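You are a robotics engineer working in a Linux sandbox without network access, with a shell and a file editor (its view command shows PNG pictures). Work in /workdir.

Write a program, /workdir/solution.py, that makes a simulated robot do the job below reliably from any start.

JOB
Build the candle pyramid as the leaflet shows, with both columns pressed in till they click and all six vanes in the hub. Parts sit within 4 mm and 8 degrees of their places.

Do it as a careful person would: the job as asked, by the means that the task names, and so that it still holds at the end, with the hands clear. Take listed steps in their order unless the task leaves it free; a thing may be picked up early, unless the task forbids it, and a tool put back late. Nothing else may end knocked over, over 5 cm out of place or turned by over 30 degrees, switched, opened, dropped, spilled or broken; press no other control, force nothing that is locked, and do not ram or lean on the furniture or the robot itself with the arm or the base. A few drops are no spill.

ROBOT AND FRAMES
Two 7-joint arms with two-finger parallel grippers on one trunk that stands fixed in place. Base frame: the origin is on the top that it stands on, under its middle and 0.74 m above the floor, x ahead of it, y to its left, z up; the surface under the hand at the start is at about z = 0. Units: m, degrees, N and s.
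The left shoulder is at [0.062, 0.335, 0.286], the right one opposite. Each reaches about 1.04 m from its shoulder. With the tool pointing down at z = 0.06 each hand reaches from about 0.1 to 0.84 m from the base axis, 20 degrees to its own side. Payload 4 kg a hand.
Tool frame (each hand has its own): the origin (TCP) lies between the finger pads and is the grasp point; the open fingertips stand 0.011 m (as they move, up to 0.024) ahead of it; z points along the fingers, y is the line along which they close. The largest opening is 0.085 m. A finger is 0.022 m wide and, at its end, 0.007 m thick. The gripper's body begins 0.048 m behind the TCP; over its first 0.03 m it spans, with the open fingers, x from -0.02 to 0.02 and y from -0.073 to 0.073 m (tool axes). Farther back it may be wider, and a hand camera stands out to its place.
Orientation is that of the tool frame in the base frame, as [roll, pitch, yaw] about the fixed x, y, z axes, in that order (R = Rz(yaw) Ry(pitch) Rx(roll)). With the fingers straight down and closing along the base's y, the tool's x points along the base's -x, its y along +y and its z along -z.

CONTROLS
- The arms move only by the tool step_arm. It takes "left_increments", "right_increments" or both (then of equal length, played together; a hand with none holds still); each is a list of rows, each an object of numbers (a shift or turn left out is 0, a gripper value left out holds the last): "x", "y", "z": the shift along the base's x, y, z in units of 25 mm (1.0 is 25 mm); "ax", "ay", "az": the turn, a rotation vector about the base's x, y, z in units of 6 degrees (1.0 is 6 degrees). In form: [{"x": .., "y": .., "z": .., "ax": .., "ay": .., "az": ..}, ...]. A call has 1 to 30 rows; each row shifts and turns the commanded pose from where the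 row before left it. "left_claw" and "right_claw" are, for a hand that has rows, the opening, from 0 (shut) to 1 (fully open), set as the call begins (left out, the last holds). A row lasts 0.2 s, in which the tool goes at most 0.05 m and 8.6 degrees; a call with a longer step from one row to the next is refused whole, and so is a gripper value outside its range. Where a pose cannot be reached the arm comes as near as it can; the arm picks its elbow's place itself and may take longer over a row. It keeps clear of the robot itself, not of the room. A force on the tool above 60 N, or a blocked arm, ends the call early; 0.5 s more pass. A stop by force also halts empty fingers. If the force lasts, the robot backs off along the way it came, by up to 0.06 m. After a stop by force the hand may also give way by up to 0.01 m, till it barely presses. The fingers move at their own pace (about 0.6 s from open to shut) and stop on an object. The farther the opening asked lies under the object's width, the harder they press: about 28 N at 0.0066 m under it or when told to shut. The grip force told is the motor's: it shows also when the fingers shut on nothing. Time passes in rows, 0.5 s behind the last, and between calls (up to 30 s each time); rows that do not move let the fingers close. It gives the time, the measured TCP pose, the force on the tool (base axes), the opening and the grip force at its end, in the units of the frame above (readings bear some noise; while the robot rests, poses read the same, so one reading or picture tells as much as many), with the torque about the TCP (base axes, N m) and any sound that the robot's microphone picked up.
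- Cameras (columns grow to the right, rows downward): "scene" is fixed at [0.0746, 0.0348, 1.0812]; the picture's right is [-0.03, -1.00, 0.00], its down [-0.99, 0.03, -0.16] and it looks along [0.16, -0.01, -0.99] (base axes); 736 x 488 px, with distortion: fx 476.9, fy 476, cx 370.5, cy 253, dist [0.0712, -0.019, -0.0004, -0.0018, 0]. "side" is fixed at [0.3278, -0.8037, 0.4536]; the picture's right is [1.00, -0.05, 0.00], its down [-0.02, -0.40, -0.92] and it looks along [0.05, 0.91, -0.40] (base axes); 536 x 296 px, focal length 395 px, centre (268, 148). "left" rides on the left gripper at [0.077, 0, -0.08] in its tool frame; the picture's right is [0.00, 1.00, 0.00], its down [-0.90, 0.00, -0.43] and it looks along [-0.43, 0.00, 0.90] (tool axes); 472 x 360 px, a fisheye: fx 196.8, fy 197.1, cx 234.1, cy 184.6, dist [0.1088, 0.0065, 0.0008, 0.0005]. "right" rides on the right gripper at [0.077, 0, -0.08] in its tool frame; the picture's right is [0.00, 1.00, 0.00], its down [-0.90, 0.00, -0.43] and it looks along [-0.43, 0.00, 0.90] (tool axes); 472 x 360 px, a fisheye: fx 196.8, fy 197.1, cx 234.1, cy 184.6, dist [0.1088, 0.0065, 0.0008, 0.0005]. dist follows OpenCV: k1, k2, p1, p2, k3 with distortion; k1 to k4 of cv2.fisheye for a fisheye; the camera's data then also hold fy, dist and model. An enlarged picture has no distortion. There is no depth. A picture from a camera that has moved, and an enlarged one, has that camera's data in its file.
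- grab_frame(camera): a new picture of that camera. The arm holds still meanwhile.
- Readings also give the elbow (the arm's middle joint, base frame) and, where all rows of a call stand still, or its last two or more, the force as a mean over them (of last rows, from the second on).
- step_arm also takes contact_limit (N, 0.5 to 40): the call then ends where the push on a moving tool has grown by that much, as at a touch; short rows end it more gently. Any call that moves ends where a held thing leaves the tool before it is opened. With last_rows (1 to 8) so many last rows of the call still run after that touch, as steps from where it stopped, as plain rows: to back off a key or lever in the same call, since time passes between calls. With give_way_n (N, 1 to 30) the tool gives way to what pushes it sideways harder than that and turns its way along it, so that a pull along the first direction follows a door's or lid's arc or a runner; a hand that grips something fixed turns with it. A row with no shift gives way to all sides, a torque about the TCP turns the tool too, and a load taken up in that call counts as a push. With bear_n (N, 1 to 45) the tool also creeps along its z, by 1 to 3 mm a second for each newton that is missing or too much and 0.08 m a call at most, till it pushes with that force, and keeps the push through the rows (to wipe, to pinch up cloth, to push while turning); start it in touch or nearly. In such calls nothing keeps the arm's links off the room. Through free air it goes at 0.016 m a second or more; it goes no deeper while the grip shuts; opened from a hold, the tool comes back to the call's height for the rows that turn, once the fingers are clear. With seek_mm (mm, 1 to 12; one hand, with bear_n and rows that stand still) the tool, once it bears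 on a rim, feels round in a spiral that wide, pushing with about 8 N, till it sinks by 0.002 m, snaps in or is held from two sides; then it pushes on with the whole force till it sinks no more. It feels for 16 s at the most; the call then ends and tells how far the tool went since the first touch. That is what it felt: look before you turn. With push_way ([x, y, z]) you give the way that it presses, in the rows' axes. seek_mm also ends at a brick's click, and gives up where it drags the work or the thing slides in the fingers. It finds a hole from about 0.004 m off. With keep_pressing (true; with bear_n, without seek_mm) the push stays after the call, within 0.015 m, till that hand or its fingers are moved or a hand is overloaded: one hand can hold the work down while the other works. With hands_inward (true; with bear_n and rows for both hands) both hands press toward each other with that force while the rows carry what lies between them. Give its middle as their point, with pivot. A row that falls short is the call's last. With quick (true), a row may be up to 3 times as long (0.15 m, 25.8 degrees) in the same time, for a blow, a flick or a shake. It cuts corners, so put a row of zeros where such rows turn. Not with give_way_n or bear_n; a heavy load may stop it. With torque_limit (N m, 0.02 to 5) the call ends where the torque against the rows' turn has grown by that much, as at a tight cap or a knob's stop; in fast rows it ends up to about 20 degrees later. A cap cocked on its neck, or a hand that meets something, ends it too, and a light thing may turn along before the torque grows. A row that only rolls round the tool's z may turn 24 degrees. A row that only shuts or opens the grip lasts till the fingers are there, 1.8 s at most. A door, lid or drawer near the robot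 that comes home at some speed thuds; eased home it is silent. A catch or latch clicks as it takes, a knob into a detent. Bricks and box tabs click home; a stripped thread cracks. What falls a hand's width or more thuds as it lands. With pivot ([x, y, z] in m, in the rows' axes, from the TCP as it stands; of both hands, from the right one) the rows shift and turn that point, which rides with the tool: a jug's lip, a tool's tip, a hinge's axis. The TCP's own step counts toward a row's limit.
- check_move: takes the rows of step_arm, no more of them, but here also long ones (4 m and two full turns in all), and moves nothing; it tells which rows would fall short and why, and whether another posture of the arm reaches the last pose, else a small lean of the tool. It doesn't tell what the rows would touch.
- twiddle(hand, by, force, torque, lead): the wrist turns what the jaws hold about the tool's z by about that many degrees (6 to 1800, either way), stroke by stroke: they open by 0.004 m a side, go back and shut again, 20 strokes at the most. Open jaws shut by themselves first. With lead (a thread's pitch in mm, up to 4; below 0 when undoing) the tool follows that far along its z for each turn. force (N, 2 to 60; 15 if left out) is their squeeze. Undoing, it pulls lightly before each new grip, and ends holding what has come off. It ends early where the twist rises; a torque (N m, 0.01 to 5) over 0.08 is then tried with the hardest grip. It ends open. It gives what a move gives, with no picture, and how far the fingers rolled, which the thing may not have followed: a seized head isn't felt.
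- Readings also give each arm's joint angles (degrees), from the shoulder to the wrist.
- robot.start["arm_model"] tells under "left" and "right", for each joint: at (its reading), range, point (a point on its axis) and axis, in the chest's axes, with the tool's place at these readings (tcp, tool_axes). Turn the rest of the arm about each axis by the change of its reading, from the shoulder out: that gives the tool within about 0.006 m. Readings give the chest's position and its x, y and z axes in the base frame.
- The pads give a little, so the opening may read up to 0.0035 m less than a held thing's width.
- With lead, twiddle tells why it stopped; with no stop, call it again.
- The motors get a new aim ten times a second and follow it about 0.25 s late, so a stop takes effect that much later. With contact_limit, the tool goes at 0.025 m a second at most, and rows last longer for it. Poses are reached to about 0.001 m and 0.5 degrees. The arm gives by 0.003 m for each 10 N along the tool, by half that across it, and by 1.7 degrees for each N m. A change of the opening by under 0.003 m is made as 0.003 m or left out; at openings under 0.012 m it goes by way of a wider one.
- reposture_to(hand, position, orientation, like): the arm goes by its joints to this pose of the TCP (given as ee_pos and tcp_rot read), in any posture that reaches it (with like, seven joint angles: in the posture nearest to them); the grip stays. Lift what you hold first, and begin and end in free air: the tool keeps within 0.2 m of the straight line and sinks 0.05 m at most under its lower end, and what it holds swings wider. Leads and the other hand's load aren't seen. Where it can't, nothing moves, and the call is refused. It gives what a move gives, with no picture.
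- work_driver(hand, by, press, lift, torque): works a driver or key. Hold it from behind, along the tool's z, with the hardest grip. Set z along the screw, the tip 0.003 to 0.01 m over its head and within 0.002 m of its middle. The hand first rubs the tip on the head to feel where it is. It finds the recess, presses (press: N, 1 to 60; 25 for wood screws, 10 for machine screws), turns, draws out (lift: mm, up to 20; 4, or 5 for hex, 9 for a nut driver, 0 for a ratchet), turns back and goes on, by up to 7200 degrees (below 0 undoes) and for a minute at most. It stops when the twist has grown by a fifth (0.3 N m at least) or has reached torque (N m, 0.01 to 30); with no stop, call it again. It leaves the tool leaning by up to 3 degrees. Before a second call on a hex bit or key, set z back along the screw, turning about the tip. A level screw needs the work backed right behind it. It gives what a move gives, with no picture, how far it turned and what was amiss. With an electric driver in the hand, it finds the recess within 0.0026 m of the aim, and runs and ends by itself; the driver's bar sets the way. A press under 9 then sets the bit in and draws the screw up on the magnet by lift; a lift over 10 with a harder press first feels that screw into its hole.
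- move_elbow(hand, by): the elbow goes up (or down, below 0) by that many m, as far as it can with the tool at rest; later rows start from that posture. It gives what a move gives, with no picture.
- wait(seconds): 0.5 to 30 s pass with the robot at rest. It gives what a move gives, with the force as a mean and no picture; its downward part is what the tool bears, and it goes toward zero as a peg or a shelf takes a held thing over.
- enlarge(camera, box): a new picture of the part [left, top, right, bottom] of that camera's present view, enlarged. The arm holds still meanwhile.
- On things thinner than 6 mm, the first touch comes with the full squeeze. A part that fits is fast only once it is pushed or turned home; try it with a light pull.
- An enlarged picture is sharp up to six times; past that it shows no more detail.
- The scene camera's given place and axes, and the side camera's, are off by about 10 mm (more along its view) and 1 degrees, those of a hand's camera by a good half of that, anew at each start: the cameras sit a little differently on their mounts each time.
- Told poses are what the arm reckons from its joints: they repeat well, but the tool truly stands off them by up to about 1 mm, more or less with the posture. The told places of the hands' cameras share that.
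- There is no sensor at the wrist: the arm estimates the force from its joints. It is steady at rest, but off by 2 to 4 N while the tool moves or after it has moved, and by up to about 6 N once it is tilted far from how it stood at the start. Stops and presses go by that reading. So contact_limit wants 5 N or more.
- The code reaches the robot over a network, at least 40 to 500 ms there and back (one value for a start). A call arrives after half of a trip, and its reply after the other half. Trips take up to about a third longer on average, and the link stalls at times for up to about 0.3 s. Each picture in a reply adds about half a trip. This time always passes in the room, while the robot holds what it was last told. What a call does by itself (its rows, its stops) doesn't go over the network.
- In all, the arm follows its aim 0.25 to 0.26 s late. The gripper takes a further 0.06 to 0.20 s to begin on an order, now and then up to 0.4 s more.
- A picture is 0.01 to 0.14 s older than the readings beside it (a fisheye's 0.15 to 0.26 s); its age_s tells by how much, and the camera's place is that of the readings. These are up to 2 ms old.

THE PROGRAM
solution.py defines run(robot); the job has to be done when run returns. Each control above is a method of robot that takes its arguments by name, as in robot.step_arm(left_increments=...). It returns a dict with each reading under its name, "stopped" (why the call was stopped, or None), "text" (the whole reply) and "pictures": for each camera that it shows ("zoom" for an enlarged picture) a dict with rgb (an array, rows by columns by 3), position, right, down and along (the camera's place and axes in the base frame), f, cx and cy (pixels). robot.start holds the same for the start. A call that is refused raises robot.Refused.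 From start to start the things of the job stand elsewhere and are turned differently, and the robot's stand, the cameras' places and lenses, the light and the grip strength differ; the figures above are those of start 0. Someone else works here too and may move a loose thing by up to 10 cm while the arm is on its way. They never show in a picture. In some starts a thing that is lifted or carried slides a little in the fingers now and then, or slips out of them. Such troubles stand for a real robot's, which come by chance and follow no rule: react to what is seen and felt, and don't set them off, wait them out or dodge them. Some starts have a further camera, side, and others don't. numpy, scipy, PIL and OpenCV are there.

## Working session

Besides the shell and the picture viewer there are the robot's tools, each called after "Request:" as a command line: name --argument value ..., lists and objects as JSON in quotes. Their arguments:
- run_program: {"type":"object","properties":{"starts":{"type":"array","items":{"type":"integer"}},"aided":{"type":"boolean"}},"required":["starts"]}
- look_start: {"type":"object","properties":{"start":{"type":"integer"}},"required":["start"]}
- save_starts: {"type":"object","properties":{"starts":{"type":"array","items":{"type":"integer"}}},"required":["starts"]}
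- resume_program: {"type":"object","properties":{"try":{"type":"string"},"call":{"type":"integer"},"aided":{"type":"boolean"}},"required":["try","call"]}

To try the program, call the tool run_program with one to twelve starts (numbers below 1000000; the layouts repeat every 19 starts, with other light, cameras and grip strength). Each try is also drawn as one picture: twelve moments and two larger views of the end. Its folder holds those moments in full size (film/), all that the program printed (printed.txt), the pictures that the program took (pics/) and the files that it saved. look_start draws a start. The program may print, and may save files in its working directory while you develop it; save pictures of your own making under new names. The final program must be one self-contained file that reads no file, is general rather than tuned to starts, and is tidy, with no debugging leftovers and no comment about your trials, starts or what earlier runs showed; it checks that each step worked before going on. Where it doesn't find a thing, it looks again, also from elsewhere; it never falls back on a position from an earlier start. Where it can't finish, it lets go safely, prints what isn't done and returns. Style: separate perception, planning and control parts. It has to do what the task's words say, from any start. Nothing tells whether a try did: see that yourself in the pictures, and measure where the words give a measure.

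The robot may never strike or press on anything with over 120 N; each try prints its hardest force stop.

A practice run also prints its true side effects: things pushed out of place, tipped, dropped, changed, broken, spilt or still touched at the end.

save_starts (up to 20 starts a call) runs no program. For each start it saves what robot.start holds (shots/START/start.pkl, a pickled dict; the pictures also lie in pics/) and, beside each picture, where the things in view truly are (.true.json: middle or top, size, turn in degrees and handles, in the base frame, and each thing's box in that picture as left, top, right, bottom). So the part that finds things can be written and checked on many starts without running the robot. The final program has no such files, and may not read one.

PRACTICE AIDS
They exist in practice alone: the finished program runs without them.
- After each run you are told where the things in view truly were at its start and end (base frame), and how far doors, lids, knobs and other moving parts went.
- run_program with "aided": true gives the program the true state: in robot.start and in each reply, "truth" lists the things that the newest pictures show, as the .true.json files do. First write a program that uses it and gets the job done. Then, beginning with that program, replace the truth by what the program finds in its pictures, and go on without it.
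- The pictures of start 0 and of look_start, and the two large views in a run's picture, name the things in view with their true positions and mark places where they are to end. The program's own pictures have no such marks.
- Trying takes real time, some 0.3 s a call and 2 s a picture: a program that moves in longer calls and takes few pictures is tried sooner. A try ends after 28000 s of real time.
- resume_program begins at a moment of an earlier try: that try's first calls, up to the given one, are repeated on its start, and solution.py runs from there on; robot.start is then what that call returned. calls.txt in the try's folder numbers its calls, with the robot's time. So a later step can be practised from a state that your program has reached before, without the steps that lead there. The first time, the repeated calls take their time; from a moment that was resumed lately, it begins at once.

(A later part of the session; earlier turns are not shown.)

```bash
cd /workdir && cat src/e_room.py src/f_find.py
```

```text
# ======================================================================================================================
# Perception 2: the room and what is known to stand in it
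# ======================================================================================================================

def walls_round(points):
    """The back wall and the left wall as (normal, offset), from points of the mat: they stand where it ends."""
    flat = points - points.mean(0)
    yaw = min(np.arange(-20, 20.1, 0.25), key=lambda a: np.ptp(flat @ turn(Z, a)[:, 0]) + (flat @ turn(Z, a)[:, 1]).max())
    return [(normal, (points @ normal).max()) for normal in turn(Z, yaw).T[:2]]


def find_walls(data):
    """The walls, from the green of the mat in a picture of the scene camera; None if there is too little of it."""
    rgb = cv2.GaussianBlur(data["rgb"], (0, 0), 1.2).astype(float) + 4
    green = (rgb[..., 1] > 1.08 * rgb[..., 0]) & (rgb[..., 1] > 1.03 * rgb[..., 2])
    green = ndimage.binary_opening(green, iterations=3)
    labels, _ = ndimage.label(green)
    pixels = np.argwhere(green & (np.bincount(labels.ravel())[labels] > 600))[::3, ::-1].astype(float)
    if len(pixels) < 2000:
        return None
    matrix = np.array([[data["f"], 0, data["cx"]], [0, data.get("fy", data["f"]), data["cy"]], [0, 0, 1]])
    flat = cv2.undistortPoints(pixels[:, None], matrix, np.array(data.get("dist", np.zeros(5)), float))[:, 0]
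    rays = np.column_stack([flat, np.ones(len(flat))]) @ np.array([data["right"], data["down"], data["along"]])
    return walls_round(data["position"] - rays * data["position"][2] / rays[:, 2:])


LOST, LOOSE, HELD, FITTED = "lost", "loose", "held", "fitted"


@dataclass(eq=False)
class Thing:
    """Something of the kit, where it was last seen. A fitted part moves with its carrier."""

    kind: str
    pose: np.ndarray = None
    score: float = 0.0
    state: str = LOST
    carrier: "Thing" = None

    @property
    def shape(self):
        return SHAPES[self.kind]

    @property
    def middle(self):
        return carry(self.pose, self.shape.middle)

    @property
    def corners(self):
        return carry(self.pose, self.shape.corners)


class Room:
    """The walls, the camera's mast, the things of the kit, and the clutter that is none of these."""

    WALL_MARGIN, CLUTTER_RADIUS = 0.01, 0.002

    def __init__(self, walls):
        self.walls, self.kit = walls, [Thing(kind) for kind, count in KIT.items() for _ in range(count)]
        x, y = (grid.ravel() for grid in np.meshgrid(np.arange(0, 0.75, 0.015), np.arange(0, 1.5, 0.015)))
        self.clutter = self.spot(x, y, np.clip(0.37 - x, 0.195, 0.28))

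    def spot(self, from_back, from_left, height=0.0):
        """The place at some distances from the two walls."""
        (back, to_back), (left, to_left) = self.walls
        return sum(np.multiply.outer(length, way) for length, way in
                   ((to_back - from_back, back), (to_left - from_left, left), (height, Z)))

    @property
    def things(self):
        """All that is known to stand somewhere."""
        return [thing for thing in self.kit if thing.state in (LOOSE, FITTED)]

    def all(self, *kinds):
        return [thing for thing in self.kit if thing.kind in kinds]

    def move(self, thing, where):
        for rider in self.kit:
            if rider.carrier is thing:
                self.move(rider, where @ inverse(thing.pose) @ rider.pose)
        thing.pose = where

    def enter(self, found):
        """Takes a thing that was found for the nearest lost one of its kind."""
        lost = [thing for thing in self.all(found.kind) if thing.state == LOST]
        thing = min(lost, key=lambda t: math.inf if t.pose is None else norm(t.middle - found.middle))
        if thing.kind == "base" and thing.pose is not None and thing.pose[:3, 0] @ found.pose[:3, 0] < 0:
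            found.pose = found.pose @ spin(180)
        self.move(thing, found.pose)
        thing.state, thing.score = LOOSE, found.score
        return thing

    def sweep(self, thing):
        """Forgets the clutter that a thing had been taken for."""
        near = cKDTree(carry(thing.pose, thing.shape.skin)[:, :2]).query(self.clutter[:, :2], distance_upper_bound=0.012)[0]
        self.clutter = self.clutter[np.isinf(near) | (self.clutter[:, 2] > thing.corners[:, 2].max() + 0.03)]

    def blockers(self, *but):
        return [(thing.shape, thing.pose) for thing in self.things if thing not in but]

    def clouds(self, *but):
        return [(MAST.skin, 0.006), (self.clutter, self.CLUTTER_RADIUS),
                *((carry(thing.pose, thing.shape.skin), 0.0) for thing in self.things if thing not in but)]

    def limits(self):
        return [(normal, offset - self.WALL_MARGIN) for normal, offset in self.walls]


# ======================================================================================================================
# Perception 3: finding the parts by their colours, and checking them by their edges
# ======================================================================================================================

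COLOURS = ("mat", "wood", "brown", "red", "green", "white")


def ramp(value, low, high):
    return np.clip((value - low) / (high - low), 0, 1)


def mat_colour(pictures):
    """The mat's colour as one camera shows it."""
    rgb = np.vstack([picture.smooth[::4, ::4].reshape(-1, 3) for picture in pictures]) / Picture.GRAIN
    green = (rgb[:, 1] > 1.03 * rgb[:, 0]) & (rgb[:, 1] > 1.06 * rgb[:, 2]) & (rgb[:, 1] > 50)
    return np.median(rgb[green], 0) if green.any() else np.array([128.0, 150.0, 123.0])


def colour_shares(rgb, mat):
    """How much some colours look like each of COLOURS, from 0 to 1."""
    clipped = ramp(rgb.max(-1), 236, 250)
    red, green, blue = np.moveaxis(rgb * (np.array([0.85, 1, 0.82]) / mat).astype(np.float32), -1, 0)
    top = np.maximum(np.maximum(red, green), blue) + 0.03
    warm, yellow = (red - green) / top, (green - blue) / top
    scarlet = ramp(warm, 0.14, 0.26) * ramp(yellow - 0.3 * warm, 0.06, 0.0)
    timber = ramp(warm, -0.03, 0.04) * ramp(warm + yellow, 0.12, 0.24) * (1 - scarlet)
    pale = ramp(yellow - warm + 0.3 * (top - 1.2), -0.04, 0.08)
    fir = ramp(warm, -0.22, -0.32)
    return np.stack([ramp(warm, -0.03, -0.08) * (1 - fir) * ramp(yellow, 0.02, 0.08) * (1 - clipped),
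                     np.maximum(timber * pale, clipped * (1 - scarlet) * ramp(warm, 0.2, 0.12)),
                     timber * (1 - pale), scarlet, fir,
                     np.maximum(ramp(warm, -0.09, -0.04), clipped) * ramp(yellow + np.maximum(warm, 0), 0.26, 0.16)
                     * ramp(top, 0.25, 0.45)], -1)


class Volume:
    """The colours that some pictures show, on average, through each cell of a box over the mat."""

    CELL, LEVEL = 2.5 * MM, 5 * MM

    def __init__(self, pictures, mats, low, high, top=0.155):
        self.low, self.count = np.array(low[:2]), np.ceil((np.array(high[:2]) - low[:2]) / self.CELL).astype(int)
        self.heights = np.arange(0, top, self.LEVEL)
        images = []
        for picture in pictures:
            shares = colour_shares(picture.smooth / np.float32(Picture.GRAIN), mats[picture.hand])
            clear = ~picture.covered()[..., None]
            images.append((np.dstack([shares, clear]) * clear * 255).astype(np.uint8))
        self.colours = np.zeros((len(self.heights), *self.count, len(COLOURS)), np.uint8)
        self.free, self.seen = (np.zeros(self.colours.shape[:3], bool) for _ in range(2))
        for level, height in enumerate(self.heights):
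            total = np.zeros((*self.count, len(COLOURS) + 1), np.uint16)
            for picture, image in zip(pictures, images):
                flat = self._flatten(picture, image, height)
                total += flat
                self.free[level] |= flat[..., 0] > 200
            self.seen[level] = total[..., -1] > 200
            self.colours[level] = total[..., :-1] * np.float32(255) / np.maximum(total[..., -1:], 300)

    def _flatten(self, picture, image, height):
        """An image of a picture, laid on the cells of one level."""
        cells = np.array([[0, self.CELL, self.low[0]], [self.CELL, 0, self.low[1]], [0, 0, height], [0, 0, 1]])
        lens = np.array([[picture.focal, 0, picture.centre[0]], [0, picture.focal, picture.centre[1]], [0, 0, 1]])
        return cv2.warpPerspective(image, lens @ through(picture.chain)[:3] @ cells, self.count[::-1].tolist(),
                                   flags=cv2.INTER_LINEAR | cv2.WARP_INVERSE_MAP)

    def places(self, cells, height=0.0):
        return np.column_stack([self.low + cells * self.CELL, np.broadcast_to(height, len(cells))])

    def mat(self):
        """Points of the bare mat."""
        return self.places(np.argwhere(ndimage.binary_opening(self.colours[0, ..., 0] > 150, iterations=2)))

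    def share(self, cells, points, colours):
        """For each cell, how much some points round it show their colours."""
        steps = np.round(points / [self.CELL, self.CELL, self.LEVEL]).astype(int)
        x, y = (np.clip(cells[:, k, None] + steps[:, k], 0, self.count[k] - 1) for k in (0, 1))
        return self.colours[np.clip(steps[:, 2], 0, len(self.heights) - 1), x, y, colours] / np.float32(255)

    def propose(self, kind, most):
        """The poses in which the colours best match a kind of part, as (match, pose)."""
        found = []
        for roll, pitch in RESTS[kind]:
            period = 360 if pitch % 180 else OUTLINE_PERIODS.get(kind, 1)
            for level in (0.0,) if kind in ("base", "holder", "rack") else (0.0, 0.009, 0.018):
                found += self._match(SHAPES[kind], resting(kind, roll, pitch, level), period, most, 1 - 3 * level)
        return sorted(found, key=lambda entry: -entry[0])

    def _match(self, shape, rest, period, most, worth):
        inner, outer, colours, weights = template(shape, rest)
        key = np.flatnonzero(colours == np.bincount(colours).argmax())
        anchor = key[(norm(inner[key, :2]) - 0.01 * inner[key, 2]).argmin()]
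        level = min(round(inner[anchor, 2] / self.LEVEL), len(self.heights) - 1)
        stride = 1 if shape.radius < 0.03 else 2 if shape.radius < 0.11 else 3
        marks = np.argwhere(self.colours[level, ::stride, ::stride, colours[anchor]] > 90) * stride
        best, yaws = np.zeros(self.count, np.float32), np.zeros(self.count, np.float32)
        for yaw in np.arange(0, period, 15 if shape.radius < 0.03 else 7.5):
            inside, outside = inner @ turn(Z, yaw).T, outer @ turn(Z, yaw).T
            cells = np.clip(marks - np.round(inside[anchor, :2] / self.CELL).astype(int), 0, self.count - 1)
            cells = cells[self.share(cells, inside[::6], colours[::6]).mean(1) > 0.25]
            score = (self.share(cells, inside, colours) - 0.9 * self.share(cells, outside, colours)) @ weights
            better = score > best[tuple(cells.T)]
            best[tuple(cells[better].T)], yaws[tuple(cells[better].T)] = score[better], yaw
        peaks = np.argwhere((best > 0.2) & (best == ndimage.maximum_filter(best, 9)))
        peaks = peaks[np.argsort(-best[tuple(peaks.T)])[:most]]
        return [(worth * best[tuple(cell)], pose(place, turn(Z, yaws[tuple(cell)])) @ rest)
                for cell, place in zip(peaks, self.places(peaks))]

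    def clutter(self, known, walls):
        """Points on all that stands on the mat and is none of the known (shape, pose). Leaflets lean on the back wall."""
        places = self.places(np.argwhere(np.ones(self.count))).reshape(*self.count, 3)
        from_back, from_left = (offset - places @ normal for normal, offset in walls)
        taken = np.zeros(self.count, np.uint8)
        for shape, where in known:
            for solid in shape.solids:
                cells = (carry(where, solid.corners)[:, :2] - self.low) / self.CELL
                cv2.fillConvexPoly(taken, cv2.convexHull(cells[:, ::-1].round().astype(np.int32)), 1)
        ground = ~self.free[0] & self.seen[0] & (ndimage.distance_transform_edt(1 - taken) * self.CELL > 0.008)
        ground = ndimage.binary_opening(ground, np.ones((3, 3)))
        sheet = ndimage.uniform_filter(self.colours[0, ..., COLOURS.index("white")] / 255 * ground, 25) > 0.3
        sheet = np.maximum.accumulate(sheet & (from_back < 0.24), 0)
        ground |= ndimage.binary_erosion(sheet, iterations=8)
        paper = ndimage.binary_dilation(sheet, iterations=8) & ground
        tallest = np.where(paper, np.minimum(2.1 * self.CELL * np.cumsum(paper, 0) + 0.012, 0.28), 0.13)
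        carved = np.where(self.free.any(0), self.free.argmax(0) * self.LEVEL, 1.0)
        heights = ndimage.grey_opening(np.minimum(tallest, np.where(sheet, 1.0, carved)) * ground, 3)
        heights = ndimage.maximum_filter(heights, 2)[::2, ::2]
        full = heights[..., None] > np.arange(0, 0.29, self.LEVEL)
        inside = (np.minimum(from_back, from_left) > 0.012)[::2, ::2, None]
        cells = np.argwhere(full & ~ndimage.binary_erosion(full, border_value=1) & inside)
        return self.places(2 * cells[:, :2] - 0.5, (cells[:, 2] + 1) * self.LEVEL)


def template(shape, rest):
    """Points just inside and just outside a part's outline from above, with their colours and weights."""
    eye = carry(inverse(rest), 0.6 * Z)
    index, kinds = shape.candidates(eye)
    index = index[kinds == OUTLINE]
    index = index[::max(1, len(index) // 300)]
    index = index[~shape.hides(eye, shape.points[index], -0.04 * MM)]
    points, outward = carry(rest, shape.points[index]), unit(shape.outward[index] @ rest[:3, :3].T * [1, 1, 0])
    depth = np.clip(0.07 * shape.radius, 2.5 * MM, 6 * MM)
    inner, outer, owners = points - depth * outward, points + 1.5 * depth * outward, shape.owner[index]
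    keep = np.flatnonzero(~shape.hides(eye, carry(inverse(rest), outer * [1, 1, 0]), 0.5 * MM))
    keep = keep[::max(1, len(keep) // 36)]
    middles = carry(rest, [solid.middle for solid in shape.solids])
    inner, outer = np.vstack([inner[keep], middles]), np.vstack([outer[keep], outer[keep[np.arange(len(middles)) % len(keep)]]])
    names = [shape.solids[k].colour for k in [*owners[keep], *range(len(middles))]]
    usable = np.array([name in COLOURS for name in names]) & (inner[:, 2] < 0.15)
    colours = np.array([COLOURS.index(name) for name in itertools.compress(names, usable)])
    weights = 1 / np.sqrt(np.bincount(colours)[colours])
    return inner[usable], outer[usable], colours, weights / weights.sum()


def colour_support(sightings, mats):
    """How much the pictures show a shape's own colours just inside its outline."""
    shares = []
    for sighting in (s for s in sightings if len(s.points)):
        picture, shape = sighting.picture, sighting.shape
        names = [shape.solids[k].colour for k in shape.owner[sighting.index]]
        use = (sighting.kinds == OUTLINE) & np.isin(names, COLOURS)
        if use.any():
            inside = sighting.pixels[use] - sighting.normals[use] * max(2.0, 1.3 * MM * picture.focal / sighting.depth)
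            looks = colour_shares(picture.sample(inside[None])[0], mats[picture.hand])
            looks[:, 1:3] = np.maximum(looks[:, 1:3], 0.7 * looks[:, 2:0:-1])
            shares.append(looks[np.arange(use.sum()), [COLOURS.index(n) for n in itertools.compress(names, use)]])
    return float(np.concatenate(shares).mean()) if shares else 0.0


def best_spin(kind, guess, pictures, blockers):
    """A round part's pose, turned about its axis to where the pictures show its holes."""
    def agreement(angle):
        sightings = [Sighting(picture, SHAPES[kind], [guess @ spin(angle)], blockers) for picture in pictures]
        return sum(s.agreement(np.zeros((1, 2)))[0] * len(s.points) for s in sightings if s.trace() >= 12)
    return guess @ spin(max(np.arange(0, HOLE_PERIODS[kind], 4.0 if kind == "base" else 6.0), key=agreement))


def best_shift(sightings, middle, reach):
    """The shift of a thing, of up to reach along each axis, at which all pictures agree best with its edges."""
    steps = [np.arange(-(length // 0.002), length // 0.002 + 1) * 0.002 for length in reach]
    shifts = np.stack(np.meshgrid(*steps), -1).reshape(-1, 3)
    scores = sum(s.agreement(s.picture.project(middle + shifts) - s.picture.project(middle)) * len(s.points)
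                 for s in sightings)
    return shifts[scores.argmax()]


def examine(kind, guess, pictures, mats, blockers=(), reach=(7, 7, 9), twist=(8, 8, 10), spun=False):
    """Fits a part to pictures from afar, from a guess that is off by up to reach in mm and by about the twist.

    Its score tells how well edges and colours bear it out.
    """
    shape, middle = SHAPES[kind], carry(guess, SHAPES[kind].middle)
    sightings = [Sighting(picture, shape, [guess], blockers) for picture in pictures
                 if picture.shows(picture.project(middle), -shape.radius * picture.focal)]
    sightings = sorted((s for s in sightings if s.trace() >= 12), key=lambda s: -len(s.points))[:6]
    if not sightings:
        return Thing(kind, guess)
    guess, pictures = shifted(guess, best_shift(sightings, middle, np.array(reach) * MM)), [s.picture for s in sightings]
    place = Unknown(guess @ pose(shape.middle), np.array(reach) / 2, twist)
    sightings = [Sighting(picture, shape, [place, pose(-shape.middle)], blockers) for picture in pictures]
    support = fit(sightings, [place], rounds=(6, 4.5, 3.5, 2.5))
    found = place.value @ pose(-shape.middle)
    if kind in HOLE_PERIODS and not spun and support > 0.25:
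        return examine(kind, best_spin(kind, found, pictures[:3], blockers), pictures, mats, blockers, reach, twist, True)
    return Thing(kind, found, support * min(1.0, 0.2 + colour_support(sightings, mats)))


def levelled(thing):
    """The pose of a thing stood upright on the mat, if it nearly is so; else None."""
    lift = thing.middle[2] - thing.shape.middle[2]
    if thing.kind != "vane" and lean(thing.pose) < (25 if thing.kind == "knob" else 9) and lift < 2.5 * MM:
        rot = turn_onto(thing.pose[:3, 2], Z) @ thing.pose[:3, :3]
        return pose((thing.middle - rot @ thing.shape.middle) * [1, 1, 0], rot)
    return None


def polish(thing, pictures, mats, blockers):
    """Tries turned guesses for a thing that fits poorly, and stands one that nearly stands on the mat upright."""
    chance = np.random.default_rng(0)
    for _ in range(10):
        if thing.score < 0.68:
            about = thing.pose @ pose(thing.shape.middle)
            step = np.concatenate([np.zeros(3), chance.normal(0, min(0.25, 0.007 / thing.shape.radius), 3)])
            guess = nudged(about, step) @ pose(-thing.shape.middle)
            thing = max(thing, examine(thing.kind, guess, pictures, mats, blockers), key=lambda t: t.score)
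    guess = levelled(thing)
    if guess is not None and not any(shape.holds(carry(inverse(at), guess[None, :3, 3]), MM) for shape, at in blockers):
        standing = examine(thing.kind, guess, pictures, mats, blockers, (4, 4, 0.2), (0.1, 0.1, 5))
        if standing.score > 0.6 * thing.score:
            return replace(standing, score=max(standing.score, thing.score))
    lowest = thing.corners[:, 2].min()
    return replace(thing, pose=shifted(thing.pose, -lowest * Z)) if abs(lowest) < 2.5 * MM else thing


def overlap(one, other):
    """Whether two things can't both be where they are."""
    if norm(one.middle - other.middle) > one.shape.radius + other.shape.radius:
        return False
    for a, b in ((one, other), (other, one)):
        points = carry(inverse(b.pose) @ a.pose, a.shape.skin[::max(1, len(a.shape.skin) // 200)])
        if b.shape.holds(points, 1.5 * MM).mean() > 0.33:
            return True
    return False


def best_of(things, wanted, known):
    """The best things, up to so many of each wanted kind, that stand neither in each other nor in the known ones."""
    kept = []
    for thing in sorted(things, key=lambda t: -t.score):
        if (sum(k.kind == thing.kind for k in kept) < wanted[thing.kind] and thing.corners[:, 2].min() > -4 * MM
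                and not any(overlap(thing, k) for k in known + kept)):
            kept.append(thing)
    return kept


def find_parts(volume, pictures, mats, wanted, known):
    """Up to so many things of each wanted kind that the pictures show besides the known ones."""
    found = []
    for kind, count in wanted.items():
        tried, others = [], known + [thing for thing in found if thing.score > 0.6]
        blockers = [(thing.shape, thing.pose) for thing in others]
        proposals = volume.propose(kind, count + 4)
        for match, guess in proposals:
            hunch = Thing(kind, guess)
            rivals = [(m, t) for m, t in tried if norm(t.middle - hunch.middle) < 0.02]
            sure = [t for _, t in tried if t.score > 0.7]
            if (len(rivals) >= 4 or any(match < 0.65 * m for m, _ in rivals) or len(tried) > 5 * count + 10
                    or (len(sure) >= 2 * count and match < 0.5 * proposals[0][0])
                    or any(overlap(hunch, other) for other in others)):
                continue
            tried.append((match, examine(kind, guess, pictures, mats, blockers)))
        found += [thing for _, thing in tried if thing.score > 0.25]
    found = best_of(found, wanted, known)
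    found = [polish(thing, pictures, mats, [(t.shape, t.pose) for t in known + found if t is not thing]) for thing in found]
    return best_of([thing for thing in found if thing.score > 0.45], wanted, known)


def calibrate(pictures, things):
    """Fits each hand's camera mount and each arm's offset to pictures of big things; mends the pictures' chains."""
    lenses = {hand: Unknown(inverse(MOUNT), 6, 0.7) for hand in HANDS}
    offsets = {hand: Unknown(np.eye(4), 0.7, 0.001) for hand in HANDS}
    places = [Unknown(thing.pose, (6, 6, 0.2), (0.03, 0.03, 4)) for thing in things]
    for picture in pictures:
        picture.chain = [picture.wobble, lenses[picture.hand], picture.chain[2], offsets[picture.hand]]
    sightings = [Sighting(picture, thing.shape, [place]) for picture in pictures for thing, place in zip(things, places)]
    sightings = [s for s in sightings if s.trace() > 60]
    unknowns = [*lenses.values(), *offsets.values(), *places, *{s.picture.wobble: 0 for s in sightings}]
    fit(sightings, unknowns, 0.016, (7, 5, 4))
    support = fit(sightings, unknowns)
    for thing, place in zip(things, places):
        thing.pose = place.value
    return lenses, {hand: -offset.value[:3, 3] for hand, offset in offsets.items()}, support
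```

```bash
cd /workdir && cat src/g_motion.py
```

```text
# ======================================================================================================================
# Planning 1: postures and ways of the arms
# ======================================================================================================================

SWINGS = np.arange(-70.0, 71.0, 10.0)
TRAVEL_HEIGHTS = (0.13, 0.19, 0.25, 0.31, 0.37, 0.43)


def cheapest_first(options, rest_of_cost):
    """Yields (cost, option) by rising cost, from some (part of the cost, option); the rest is reckoned only if needed."""
    queue = sorted((cost, k, False, option) for k, (cost, option) in enumerate(options))
    while queue:
        cost, k, whole, option = heapq.heappop(queue)
        if whole:
            yield cost, option
        elif (total := cost + rest_of_cost(option)) < math.inf:
            heapq.heappush(queue, (total, k, True, option))


class Arm:
    """Shoulder, elbow and wrist as a ball joint, a hinge and a ball joint."""

    GIRTHS = np.array([70, 60, 55, 55, 55, 60, 72, 60, 50, 48, 52, 62, 50]) * MM

    def __init__(self, model, chest):
        points, axes, frame = np.array(model["point"]), unit(model["axis"]), np.eye(4)
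        straight = []
        for point, axis, at in zip(points, axes, model["at"]):
            straight.append((carry(frame, point), frame[:3, :3] @ axis))
            rot = turn(axis, -at)
            frame = frame @ pose(point - rot @ point, rot)
        self.signs = np.array([np.sign(axis[2 if i % 2 == 0 else 1]) for i, (_, axis) in enumerate(straight)])
        heights = [point[2] for point, _ in straight]
        self.shoulder = np.array([straight[0][0][0], straight[0][0][1], heights[1]]) + chest
        self.upper, self.fore = heights[3] - heights[1], heights[5] - heights[3]
        self.hand = carry(frame, model["tcp"])[2] - heights[5]
        self.limits = np.array(model["range"])

    def _links(self, joints):
        """The tool's pose, the elbow, the wrist and the joints' axes."""
        rot, rots = np.eye(3), []
        for k, angle in enumerate(np.radians(joints * self.signs)):
            c, s = math.cos(angle), math.sin(angle)
            rot = rot @ ([[c, 0, s], [0, 1, 0], [-s, 0, c]] if k % 2 else [[c, -s, 0], [s, c, 0], [0, 0, 1]])
            rots.append(rot)
        elbow = self.shoulder + self.upper * rots[1][:, 2]
        wrist = elbow + self.fore * rots[3][:, 2]
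        axes = np.array([r[:, 1 if k % 2 else 2] for k, r in enumerate(rots)]) * self.signs[:, None]
        return pose(wrist + self.hand * rot[:, 2], rot * [-1, -1, 1]), elbow, wrist, axes

    @property
    def foot(self):
        """The pillar and the shoulder as balls, (middles, radii)."""
        return np.linspace(self.shoulder * [1, 1, 0], self.shoulder, 12), np.array([52] * 8 + [58, 66, 72, 72]) * MM

    def tool(self, joints):
        return self._links(joints)[0]

    def balls(self, joints):
        """The middles of the balls that stand for the links; GIRTHS are their radii."""
        tool, elbow, wrist, _ = self._links(joints)
        return np.vstack([np.linspace(self.shoulder, elbow, 7), np.linspace(elbow, wrist, 6)[1:],
                          wrist + 0.07 * tool[:3, 2]])

    def follow(self, joints, tools):
        """The postures that the least joint motion passes through, or None if the way can't be followed."""
        out = []
        for goal in tools:
            for _ in range(2):
                tool, elbow, wrist, axes = self._links(joints)
                levers = tool[:3, 3] - np.array([self.shoulder] * 3 + [elbow] + [wrist] * 3)
                error = np.concatenate([goal[:3, 3] - tool[:3, 3], np.cross(tool[:3, :3].T, goal[:3, :3].T).sum(0) / 2])
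                rates = np.hstack([np.cross(axes, levers), axes])
                step = np.degrees(rates @ np.linalg.solve(rates.T @ rates + 1e-6 * np.eye(6), error))
                joints = joints + step
                if np.abs(step).max() > 16 or self.slack(joints) < -2:
                    return None
            out.append(joints)
        return np.array(out)

    @staticmethod
    def _ball_joint(rots, flip):
        """The z, y, z angles of rotations, with the y angle of the given sign."""
        bend = flip * np.arccos(np.clip(rots[:, 2, 2], -1, 1))
        return np.degrees([np.arctan2(flip * rots[:, 1, 2], flip * rots[:, 0, 2]), bend,
                           np.arctan2(flip * rots[:, 2, 1], -flip * rots[:, 2, 0])]).T

    def postures(self, tool):
        """The joint angles [wrist flip, swing, joint] for a tool pose, or None; swing 0 has the elbow highest."""
        wrist = tool[:3, 3] - self.hand * tool[:3, 2]
        span = norm(wrist - self.shoulder)
        cos_bend = (span ** 2 - self.upper ** 2 - self.fore ** 2) / (2 * self.upper * self.fore)
        if abs(cos_bend) >= 0.97:
            return None
        way = (wrist - self.shoulder) / span
        up = unit(Z - way[2] * way)
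        along = (span ** 2 + self.upper ** 2 - self.fore ** 2) / (2 * span)
        a = np.radians(SWINGS)[:, None]
        out = np.cos(a) * up + np.sin(a) * np.cross(way, up)
        elbows = self.shoulder + along * way + math.sqrt(self.upper ** 2 - along ** 2) * out
        upper, fore, hinge = unit(elbows - self.shoulder), unit(wrist - elbows), np.cross(out, way)
        at_shoulder = np.stack([np.cross(hinge, upper), hinge, upper], 2)
        at_wrist = np.stack([np.cross(hinge, fore), hinge, fore], 1) @ (tool[:3, :3] * [-1, -1, 1])
        bend = np.full((len(SWINGS), 1), math.degrees(math.acos(cos_bend)))
        forward, backward = (self._ball_joint(at_shoulder, flip) for flip in (1, -1))
        first = np.where(np.abs(forward[:, 2:]) <= 90, forward, backward)
        return np.array([np.hstack([first, bend, self._ball_joint(at_wrist, flip)]) for flip in (1, -1)]) * self.signs

    def slack(self, joints):
        """How far the joint nearest to an end of its range is from it."""
        return np.minimum(joints - self.limits[:, 0], self.limits[:, 1] - joints).min(-1)


class Space:
    """What one arm has to keep clear of: the top, walls as (normal, offset), and clouds as (points, radius)."""

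    def __init__(self, arm, joints, clouds, walls):
        self.arm, self.joints, self.walls = arm, joints, walls
        clouds = [(points, radius) for points, radius in clouds if len(points)]
        self.points = np.vstack([points for points, _ in clouds]).astype(np.float32)
        self.radii = np.concatenate([np.broadcast_to(radius, len(points)) for points, radius in clouds])
        thick = self.radii > 0.02
        self.thick, self.thin = (self.points[thick], self.radii[thick]), cKDTree(self.points[~thick])

    def _room_gap(self, points, radii=0.0):
        return min(np.min(offset - points @ normal - radii) for normal, offset in self.walls)

    def ball_gap(self, centres, radii):
        """How far some balls are from everything, up to 0.05 m."""
        thin = self.thin.query(centres, distance_upper_bound=np.max(radii) + 0.05)[0] - radii
        thick = (norm(centres[:, None] - self.thick[0]) - self.thick[1]).min(1) - radii
        return min(thin.min(), thick.min(), np.min(centres[:, 2] - radii), self._room_gap(centres, radii), 0.05)

    def arm_gap(self, joints):
        return self.ball_gap(self.arm.balls(joints)[3:], Arm.GIRTHS[3:])

    def hand_gap(self, tool, opening):
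        """How far the hand is from everything, up to 0.03 m."""
        blocks, corners = gripper_blocks(opening), carry(tool, gripper_shape(opening).corners)
        gap = min(corners[:, 2].min(), self._room_gap(corners), 0.03)
        local = (self.points - tool[:3, 3].astype(np.float32)) @ tool[:3, :3].astype(np.float32)
        local[:, 1] = np.abs(local[:, 1])
        beyond = np.maximum(np.maximum(np.abs(local[:, 0] - 0.022) - 0.077, local[:, 1] - 0.076), local[:, 2] - 0.025)
        near = np.flatnonzero(beyond - self.radii < gap)
        if len(near):
            outside = np.maximum(np.maximum(blocks[:, 0:6:2] - local[near, None], local[near, None] - blocks[:, 1:6:2]), 0)
            across = np.maximum(np.hypot(outside[..., 0], outside[..., 1]) - blocks[:, 6], 0)
            gap = min(gap, (np.hypot(across, outside[..., 2]).min(1) - self.radii[near]).min())
        return gap

    def gap(self, tool, opening, load):
        """How far the hand and its load, as points in the tool's frame, are from everything."""
        gap = self.hand_gap(tool, opening)
        return gap if load is None else min(gap, self.ball_gap(carry(tool, load), 0.0))

    def posture(self, tools):
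        """The best posture for the first of some tool poses from which the others are reached, and its cost."""
        postures = [self.arm.postures(tool) for tool in tools]
        if any(p is None for p in postures):
            return None, math.inf
        postures = np.array(postures)
        slack = self.arm.slack(postures).min(0)
        jump = np.abs(np.diff(postures[..., 3:], axis=0)).max((0, 3)) if len(tools) > 1 else 0
        travel = np.abs(postures[0] - self.joints).max(-1)
        cost = (0.2 * np.abs(SWINGS) + 0.1 * np.abs(postures[0, ..., 2]) + 1.5 * np.maximum(0, 25 - slack)
                + np.array([[0], [30]]) + 0.1 * travel + np.where((slack < 7) | (jump > 60), math.inf, 0))
        wrist = tools[0][:3, 3] - self.arm.hand * tools[0][:3, 2]
        cost += 400 * max(0.0, -wrist[1] * np.sign(self.arm.shoulder[1]) - 0.03)
        best = None, math.inf
        for flip, swing in list(zip(*np.unravel_index(np.argsort(cost, None), cost.shape)))[:12]:
            if cost[flip, swing] >= best[1]:
                break
            gap = min(self.arm_gap(joints) for joints in postures[:, flip, swing])
            total = cost[flip, swing] + 500 * (0.05 - gap)
            if gap > 0.02 and total < best[1]:
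                best = postures[0, flip, swing], total
        return best

    def trace(self, joints, stops):
        """The postures along straight moves through some tool poses, or None if the arm can't make them safely."""
        poses = [self.arm.tool(joints)] + list(stops)
        path = self.arm.follow(joints, [tool for a, b in zip(poses, poses[1:]) for tool in line(a, b)])
        if path is None or self.arm.slack(path).min() < min(4, self.arm.slack(joints) - 0.5):
            return None
        least = min(0.008, self.arm_gap(joints) - 0.002)
        return path if all(self.arm_gap(posture) >= least for posture in path[::-2]) else None

    def free(self, tools, opening, load, margin):
        return all(self.gap(tool, opening, load) >= margin for tool in tools)

    def _swing(self, start, end, opening, load):
        """The postures in which a move by the joints is made, leg by leg, or None if it isn't free."""
        path = np.linspace(start, end, 2 + int(np.abs(end - start).sum() / 4))
        tools = [self.arm.tool(joints) for joints in path]
        tilts = [180 - lean(tool) for tool in tools]
        if load is not None and max(tilts) > max(tilts[0], tilts[-1]) + 15:
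            return None
        least = min(0.01, self.arm_gap(start) - 0.002)
        if any(self.arm_gap(joints) < least for joints in path) or not self.free(tools, opening, load, 0.027):
            return None
        return self._legs(path, np.array([tool[:3, 3] for tool in tools]))

    def _legs(self, path, places):
        """Splits a path till the tool keeps near the straight line of each leg."""
        chord = np.linspace(places[0], places[-1], len(places))
        if norm(places - chord).max() < 0.15 and places[:, 2].min() > chord[:, 2].min() - 0.035:
            return [path[-1]]
        half = len(path) // 2
        return self._legs(path[:half + 1], places[:half + 1]) + self._legs(path[half:], places[half:])

    def route(self, stops, opening, load, floor):
        """Steps that bring the tool to the first stop, in a posture that reaches the others; None if there are none.

        A step is a tool pose to go to in a straight line, or a posture to go to by the joints.
        Hand and load travel above the floor.
        """
        here, straight, ends = self.arm.tool(self.joints), None, []
        best, _ = self.posture(stops)
        if best is None:
            return None
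        lowest = min(here[2, 3], stops[0][2, 3])
        floor += 0.025 if load is None else max(0.025, -(load @ here[2, :3]).min(), -(load @ stops[0][2, :3]).min())
        floor = max(lowest, floor if norm(here[:2, 3] - stops[0][:2, 3]) > 0.04 else 0)
        for height in [floor, *(h for h in TRAVEL_HEIGHTS if h > floor + 0.02)]:
            start, end = raised(here, height), raised(stops[0], height)
            least = min(0.003, self.gap(here, opening, load) - MM, self.gap(stops[0], opening, load) - MM)
            rise = self.trace(self.joints, [start])
            if rise is None:
                start = shifted(start, 0.08 * unit((self.arm.shoulder - here[:3, 3]) * [1, 1, 0]))
                rise = self.trace(self.joints, [start])
            if rise is None or not self.free(line(here, start) + line(stops[0], end), opening, load, least):
                continue
            for way, posture in self._straight_ways(rise[-1], start, end, stops, opening, load):
                straight = straight or way
                if norm(self.arm.balls(posture) - self.arm.balls(best)).max() < 0.1:
                    return way
            posture, _ = self.posture([end, *stops])
            if posture is not None and self.trace(posture, stops) is not None:
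                ends.append((start, rise[-1], posture))
                legs = self._swing(rise[-1], posture, opening, load)
                if legs:
                    return [start, *legs, stops[0]]
        if straight or not ends:
            return straight
        return self._detour(ends[-2:], stops[0], opening, load)

    def _straight_ways(self, joints, start, end, stops, opening, load):
        """Free routes of straight moves, with the hand turning the short way or the long way, and their last postures."""
        margin = min(0.015, 0.2 * norm(start[:3, 3] - end[:3, 3]) + 0.03 * norm(difference(start, end)[3:]))
        middle = between(start, end, 0.5)
        for vias in ([], [pose(middle[:3, 3], turn(Z, 180) @ middle[:3, :3])]):
            way = [start, *vias, end]
            path = self.trace(joints, [*way[1:], stops[0]])
            if path is None or self.arm.slack(path).min() < min(8, self.arm.slack(joints) - 0.5):
                continue
            tools = [tool for a, b in zip(way, way[1:]) for tool in line(a, b)]
            if self.trace(path[-1], stops) is not None and self.free(tools, opening, load, margin):
                yield [*way, stops[0]], path[-1]

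    def _detour(self, ends, stop, opening, load):
        """A route by way of one more posture, for one of some (tool pose, first posture, last posture)."""
        chance = np.random.default_rng(0)
        for attempt in range(80):
            start, first, last = ends[attempt % len(ends)]
            halfway = first + chance.uniform(0.2, 0.8) * (last - first)
            tool = raised(shifted(self.arm.tool(halfway), chance.normal(0, 0.02 + attempt * 0.0015, 3)), start[2, 3])
            postures = self.arm.postures(tool)
            via = None if postures is None else postures[0, chance.integers(2, len(SWINGS) - 2)]
            if via is not None and self.arm.slack(via) > 8 and np.abs(via - halfway).max() < 110:
                out = self._swing(first, via, opening, load)
                back = out and self._swing(via, last, opening, load)
                if back:
                    return [start, *out, *back, stop]
        return None
```

```bash
cd /workdir && cat src/h_grasp.py
```

```text
# ======================================================================================================================
# Planning 2: seats, grasps and views
# ======================================================================================================================

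SPINS = {"vane": (0,), "bar": (0, 180)}
ANY_SPIN = range(0, 360, 15)
STEADY_RESTS = {"column": [(0, 90)], "turntable": [(0, 0), (0, 103)], "tree": [(0, 99)], "toadstool": [(0, 81)],
                "candle": [(0, 0), (0, 90)], "bar": [(0, 0)], "knob": [(0, 0), (0, 90)], "hub": [(0, 0), (0, 90)],
                "vane": [(-34, 9)]}


@dataclass(eq=False)
class Seat:
    """Where a part of one of some kinds belongs on its carrier, and how deep it goes in, in metres."""

    kinds: tuple
    carrier: Thing
    place: np.ndarray
    depth: float
    spins: tuple = ANY_SPIN
    part: Thing = None
    firm = True

    @property
    def pose(self):
        return self.carrier.pose @ self.place

    @property
    def lookout(self):
        """The shift at which a held part doesn't hide the seat from its own hand's camera."""
        return np.zeros(3)

    @property
    def guides(self):
        """The things that tell where the seat is."""
        return [self.carrier]

    @property
    def stages(self):
        """The seats that a part passes on its way in, this one last."""
        return [self]

    def mouths(self):
        """The points where the part and the carrier first meet."""
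        return carry(self.pose, MOUTHS[self.kinds[0]] * MM)

    def goals(self):
        return [self.pose @ spin(angle) for angle in self.spins]

    def nearest(self, where):
        """The seated pose that a part comes to from some pose with the least turning."""
        if self.kinds[0] in SPINS:
            return max(self.goals(), key=lambda goal: goal[:3, 0] @ where[:3, 0])
        return pose(self.pose[:3, 3], turn_onto(where[:3, 2], self.pose[:3, 2]) @ where[:3, :3])


@dataclass(eq=False)
class BarSeat(Seat):
    """The cross bar goes over the shaft first, and then over the pins of both columns."""

    columns: list = None
    turntable: Thing = None
    on_shaft: bool = False

    @property
    def pose(self):
        a, b = (carry(column.pose, COLUMN_HEAD * MM * Z) for column in self.columns)
        middle = carry(self.turntable.pose, SHAFT_TOP * MM * Z) - self.depth * Z if self.on_shaft else (a + b) / 2
        return pose(middle, turn(Z, heading(a - b)))

    @property
    def lookout(self):
        return 0.035 * self.pose[:3, 1]

    @property
    def firm(self):
        return not self.on_shaft

    @property
    def guides(self):
        return [*self.columns, self.turntable]

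    @property
    def stages(self):
        return [replace(self, depth=0.012, on_shaft=True), self]

    def mouths(self):
        return carry(self.pose, self.depth * Z + np.outer([0] if self.on_shaft else [-1, 1], COLUMN_REACH * MM * X))


class Spot(Seat):
    """A place on the mat where a part can be put down in one of its resting poses."""

    def __init__(self, kind, place):
        super().__init__((kind,), None, place, 0.0, SPINS.get(kind, ANY_SPIN))

    @property
    def pose(self):
        return self.place

    @property
    def guides(self):
        return []

    def mouths(self):
        return carry(self.pose, SHAPES[self.kinds[0]].middle[None])


MOUTHS = {kind: np.array([[0, 0, height]]) for kind, height in (
    ("column", 0), ("turntable", BEARING_DEPTH), ("tree", FIGURE_PEG), ("candle", CUP_DEPTH), ("knob", KNOB_DEPTH),
    ("hub", HUB_DEPTH), ("vane", 0))}


def leaflet_steps(room):
    """The seats of the pyramid, step by step as the leaflet numbers them."""
    (base,), (turntable,), (hub,), columns = (room.all(kind) for kind in ("base", "turntable", "hub", "column"))

    def seats(kinds, carriers, places, depth, **more):
        return [Seat(kinds, carrier, pose(np.array(place[:3]) * MM, turn(Z, sum(place[3:]))), depth * MM, **more)
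                for carrier in carriers for place in places]

    return [seats(("column",), [base], [(side * COLUMN_REACH, 0, BASE_TOP) for side in (1, -1)], COLUMN_PEG),
            seats(("turntable",), [base], [(0, 0, BEARING_TOP - BEARING_DEPTH)], BEARING_DEPTH, spins=range(30, 360, 60)),
            seats(("tree", "toadstool"), [turntable], ring(DISC_REACH, 3, z=DISC_TOP - FIGURE_PEG), FIGURE_PEG),
            seats(("candle",), [base], [(*at, CUP_TOP - CUP_DEPTH) for at in CUPS], CUP_DEPTH),
            [BarSeat(("bar",), base, None, (COLUMN_TOP - COLUMN_HEAD) * MM, SPINS["bar"], None, columns, turntable)],
            seats(("knob",), columns, [(0, 0, COLUMN_TOP - KNOB_DEPTH)], KNOB_DEPTH),
            seats(("hub",), [turntable], [(0, 0, SHAFT_TOP - HUB_DEPTH)], HUB_DEPTH),
            seats(("vane",), [hub], [(*at, 60 * k) for k, at in enumerate(ring(HUB_REACH, 6, z=HUB_TOP))], VANE_PEG,
                  spins=SPINS["vane"])]


@dataclass(eq=False)
class Grasp:
    """The tool's pose in a part's frame, with the part's width there."""

    tool: np.ndarray
    width: float
    cost: float

    @property
    def release(self):
        return max(self.width + 0.007, 0.015)


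def grasps(point, width, bites, tilts, side=0.0, roll=0.0, corner=0.0, cost=0.0):
    """Grasps whose fingertips pass a point by some bites, at some tilts; the first of each is liked best.

    Lengths are in mm. Well tilted fingers take the point that far toward their lower corner.
    """
    return [Grasp(pose(np.array(point) * MM, turn(X, roll) @ hand_turn(side, tilt))
                  @ pose([-corner * MM * np.sign(tilt) * (abs(tilt) > 20), 0, bite * MM - fingertip(width * MM)]),
                  width * MM, cost + 0.8 * abs(tilt - tilts[0]) + 6 * (bites[0] - bite) ** 0.7)
            for bite in bites for tilt in tilts]


def vane_grasps(bites, tilts, roll=0.0, cost=0.0):
    """Grasps on a vane's stem, with the camera on the peg's side or, less liked, on the blade's."""
    width = 7.9 * abs(math.cos(math.radians(roll))) + 9.2 * abs(math.sin(math.radians(roll)))
    return [grasp for side, more in ((180, 0), (0, 30))
            for grasp in grasps((11.5, 0, 4.6), width, bites, tilts, side, roll, cost=cost + more)]


PIN_GRASP, = grasps((0, 0, COLUMN_HEAD), 6, (-1.5,), (0,))
SHAFT_GRASP, = grasps((0, 0, 165), 6, (5,), (0,))
GRASPS = {
    "column": [PIN_GRASP] + grasps((0, 0, 113), 18, (3, 0), (45, 20, -20, 0), cost=150),
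    "turntable": [SHAFT_GRASP] + grasps((0, 0, 165), 6, (5,), (20, -20), cost=16)
    + grasps((0, 0, 96), 14, (4, 0), (45, 60), cost=60),
    "tree": grasps((0, 0, 17), 21.2, (5, 3), (25, 35, 45), corner=3)
    + grasps((0, 0, 17), 21.2, (3, 1.5), (45, 55, 65), cost=25),
    "toadstool": grasps((0, 0, 27.5), 21.2, (7, 3, 1.5), (25, 35, 45, 55, 65)),
    "candle": grasps((0, 0, 40), 14, (6, 0), (0, 15, -15, 30, 45)),
    "bar": grasps((0, 0, 5), 23.6, (3.2,), (0,)) + grasps((0, 0, 5), 23.6, (1.5,), (12, -12), cost=30),
    "knob": grasps((0, 0, 7.6), 18.8, (5, 3.5), (0, 12, -12, 30, -30, 45, -45), corner=4.5),
    "hub": grasps((0, 0, 11), 55.6, (6, 2), (0, 15, -15, 30, -30, 45)),
    "vane": vane_grasps((3, 2, 1), (0, 10, -10))}
SHIFTING_GRASPS = {
    "column": grasps((0, 0, 31), 18, (6, 3), (90, 65, 115)),
    "turntable": grasps((0, 0, 100), 14, (5,), (90, 70, 110)),
    "tree": grasps((0, 0, 17), 21.2, (5, 3), (0, 15, -15, -30, 90, 70, 110)),
    "toadstool": grasps((0, 0, 27.5), 21.2, (5, 3), (0, 15, -15, -30, 90, 70, 110, 135, 160)),
    "candle": grasps((0, 0, 30), 14, (5, 3), (90, 70, 110)),
    "bar": [grasp for x in (-45, 45) for grasp in grasps((x, 0, 5), 23.6, (3.2, 1.5), (0, 12, -12))],
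    "knob": grasps((0, 0, 7.6), 18.8, (4, 2), (90, 135, 160, 180)),
    "hub": grasps((0, 0, 11), 55.6, (6, 2), (90, 135, 180)),
    "vane": [grasp for roll in (33, 15, 60, -60, 90, -90, 120, -120, 150, -150, 180)
             for grasp in vane_grasps((4, 1.5), (0, 25, -25), roll)]}


@dataclass(eq=False)
class Plan:
    """How a part is taken: by which hand, with which tool pose in the part's frame, and with which opening."""

    part: Thing
    hand: str
    grasp: Grasp
    tool: np.ndarray
    grip: np.ndarray
    opening: float
    cost: float
    seat: Seat = None


def backed(tool, distance):
    return tool @ pose(-distance * Z)


def pick_path(part, tool):
    """Tool poses from where the fingers are clear of a part to where they grasp it."""
    clear = 0.05 - carry(inverse(tool), part.corners)[:, 2].min()
    return [backed(tool, distance) for distance in (max(clear, 0.045), 0.02, 0.007, 0)]


def twist_path(part, tool, angle):
    """The poses of a tool, given in a part's frame, that turns the part about its axis by an angle."""
    return [part.pose @ spin(a) @ tool for a in np.linspace(0, angle, 1 + math.ceil(abs(angle) / 30))]


def seat_path(seat, goal, grip):
    """Tool poses from well above a seat to where the held part sits in it."""
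    entry = seat.stages[0].pose[2, 3] + seat.stages[0].depth - seat.pose[2, 3]
    return [shifted(goal @ inverse(grip), height * Z) for height in (entry + 0.07, entry + 0.03, entry, 0.007, 0)]


class Planner:
    """Chooses how to take parts and how to turn them at their seats. Spaces are given for each hand."""

    def __init__(self, spaces):
        self.spaces, self.known = spaces, {}

    def closeness(self, path, opening):
        """A cost that grows as the hand comes near things on a path, without end where it would touch."""
        cost = 0.0
        for tool, worth in zip(path[::-1], (0.5, 1, 1, 1, 1)):
            gap = self.spaces["left"].hand_gap(tool, opening)
            if gap < 0.9 * MM:
                return math.inf
            cost += worth * (0.06 / gap + 800 * max(0.0, 0.012 - gap))
        return cost

    def ranked(self, hand, options):
        """Yields some (cost, stops, result) as (cost, result), by rising cost when the arm's posture is counted too."""
        ways = cheapest_first(((cost, rest) for cost, *rest in options), lambda way: self.spaces[hand].posture(way[0])[1])
        return ((cost, result) for cost, (_, result) in ways)

    def cheapest(self, hand, options):
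        return next(self.ranked(hand, options), (math.inf, None))

    def picks(self, part, grasp, twist=0.0):
        """The ways to make a grasp, as (cost, stops, (tool, grip, opening)). A lying vane rights itself a little."""
        up = part.pose[2, :3]
        level = heading(up) if lean(part.pose) > 20 else 0.0
        roll = math.degrees(math.atan2(up[1], up[2]))
        slants = {-np.clip(roll, -most, most) for most in (0, 7, 14)} if grasp in GRASPS["vane"] else (0,)
        options = []
        for angle, slant in itertools.product(SPINS.get(part.kind, np.array(ANY_SPIN) + level), slants):
            pads = pose(carry(grasp.tool, (fingertip(grasp.width) - 0.003) * Z))
            tool = spin(angle) @ pads @ pose(rot=turn(X, slant)) @ inverse(pads) @ grasp.tool
            world = part.pose @ tool
            tilt, slope = 180 - lean(world), math.degrees(math.asin(abs(world[2, 1])))
            if tilt < 72 and (slope < 16 or part.kind in SPINS or lean(part.pose) < 45):
                path = pick_path(part, world)
                for spare, cost in ((0.014, 0), (0.008, 12)):
                    cost += self.closeness(path, grasp.width + spare) + 0.3 * slope + 1.5 * abs(slant) + max(0, tilt - 45)
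                    if cost < math.inf:
                        result = tool, inverse(spin(angle) @ grasp.tool), grasp.width + spare
                        options.append((cost, [path[0], *twist_path(part, tool, twist)], result))
        return options

    def landings(self, seats, grip, opening):
        """The ways to bring a held part to some seats, as (cost, stops, (seat, goal))."""
        paths = [(seat_path(seat, goal, grip), (seat, goal)) for seat in seats for goal in seat.goals()]
        options = [(self.closeness(path, opening) + abs(path[0][2, 1]) * 40, [path[0], path[-1]], result)
                   for path, result in paths if lean(path[0]) > 108 and abs(path[0][2, 1]) < 0.65]
        return [option for option in options if option[0] < math.inf]

    def _landing(self, seats, grasp, hand):
        """The cheapest landing for a grasp, as (cost, (seat, goal))."""
        key = tuple(seats), grasp
            options = self.landings(seats, inverse(grasp.tool), grasp.release)
            self.known[key] = {each: self.cheapest(each, options) for each in HANDS}
        return self.known[key][hand]

    def transfer(self, part, seats, choice=None):
        """The best plan to take a part straight to one of some seats, with some choice of grasps; None if there is none."""
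        best = None
        for grasp in sorted(choice or GRASPS[part.kind], key=lambda g: g.cost):
            if best and grasp.cost > best.grasp.cost + min(40.0, best.cost - 80):
                break
            picks = self.picks(part, grasp)
            for hand in HANDS if picks else ():
                taking, pick = self.cheapest(hand, picks)
                landing, place = self._landing(seats, grasp, hand) if pick else (math.inf, None)
                if grasp.cost + taking + landing < (best.cost if best else math.inf):
                    best = Plan(part, hand, grasp, *pick, grasp.cost + taking + landing, place[0])
        return best

    def twist(self, part, grasp, angle):
        """The best plan to turn a part where it stands; None if there is none."""
        picks = self.picks(part, grasp, angle)
        cost, pick, hand = min(((*self.cheapest(hand, picks), hand) for hand in HANDS), key=lambda entry: entry[0])
        return pick and Plan(part, hand, grasp, *pick, cost)

    def clearings(self, count=3):
        """The places on the mat, in easy reach, that are farthest from everything."""
        space = self.spaces["left"]
        places = np.array(list(itertools.product(np.arange(0.2, 0.46, 0.02), np.arange(-0.45, 0.46, 0.02), [0])))
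        room = np.minimum(cKDTree(space.points[space.points[:, 2] < 0.25, :2]).query(places[:, :2])[0],
                          np.min([offset - places @ normal - 0.04 for normal, offset in space.walls], 0))
        chosen = []
        for place in places[np.argsort(-np.minimum(room, 0.11) + 0.03 * np.abs(places[:, 1]))]:
            if len(chosen) < count and all(norm(place - other) > 0.1 for other in chosen):
                chosen.append(place)
        return chosen

    def spots(self, kind, rests):
        return [Spot(kind, pose(place + 0.001 * Z, turn(Z, yaw)) @ resting(kind, *rest))
                for place in self.clearings() for rest in rests for yaw in range(0, 360, 45)]

    def shift(self, part, seats):
        """A plan to put a part down where and how it can be taken to one of some seats; None if there is none."""
        for rest in STEADY_RESTS[part.kind]:
            onward = [(self.transfer(Thing(part.kind, spot.pose), seats), spot) for spot in self.spots(part.kind, [rest])]
            spots = [spot for _, spot in sorted(((plan.cost, spot) for plan, spot in onward if plan), key=lambda e: e[0])]
            plan = spots and self.transfer(part, spots[:10], GRASPS[part.kind] + SHIFTING_GRASPS[part.kind])
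            if plan:
                return plan
        return None


def view_pose(target, side, elevation, distance):
    """The tool pose whose camera looks at a target from a heading and an elevation, past the fingers."""
    rot = hand_turn(side, 64.5 + 16 - elevation)
    return pose(eye_at(target, side, elevation, distance) - rot @ MOUNT[:3, 3], rot)


def eye_at(target, side, elevation, distance):
    return target + turn(Z, side) @ turn(Y, -elevation) @ X * distance


def views_about(side, elevation, distance, sides=(0, 20, -20, 45, -45, 75, -75)):
    """A view and those near it, as (heading, elevation, distance, cost)."""
    return [(side + a, elevation + b, distance + c, 0.7 * abs(a) + 1.5 * abs(b) + 300 * abs(c))
            for a in sides for b in (0, -12, 12) for c in (0, -0.05, 0.05)]


def watch_cost(eye, first_eye, mouths, shown, blockers):
    """How poorly an eye adds to a first one in seeing where some (shape, pose) meet at some points."""
    cost = 0.0
    for mouth in mouths:
        near = [entry for entry in shown if norm(carry(entry[1], entry[0].skin[::4]) - mouth).min() < 0.02]
        for shape, where in near:
            others = [*blockers, *(entry for entry in shown if entry[1] is not where)]
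            cost += 240 * (1 - shape.visible(where, eye, others, mouth, 0.024)) ** 2 / len(near)
        across = abs(math.sin(math.radians(heading(eye - mouth) - heading(first_eye - mouth))))
        cost += 30 * (1 - across) + 3 * max(0.0, 50 - angle_between(eye - mouth, first_eye - mouth))
    return cost / len(mouths)


def watch_views(mouths, first_eye, shown, blockers, within_reach):
    """Views of a joint for the free hand, as (heading, elevation, distance, cost)."""
    target, views = mouths.mean(0), []
    for side, elevation in itertools.product(range(0, 360, 20), (15, 27, 40, 55)):
        distances = [d for d in (0.23, 0.28, 0.34) if within_reach(view_pose(target, side, elevation, d))]
        if distances:
            cost = watch_cost(eye_at(target, side, elevation, distances[0]), first_eye, mouths, shown, blockers)
            views += [(side, elevation, d, cost + 0.5 * abs(elevation - 27) + 250 * (d - 0.23)) for d in distances]
    return views
```

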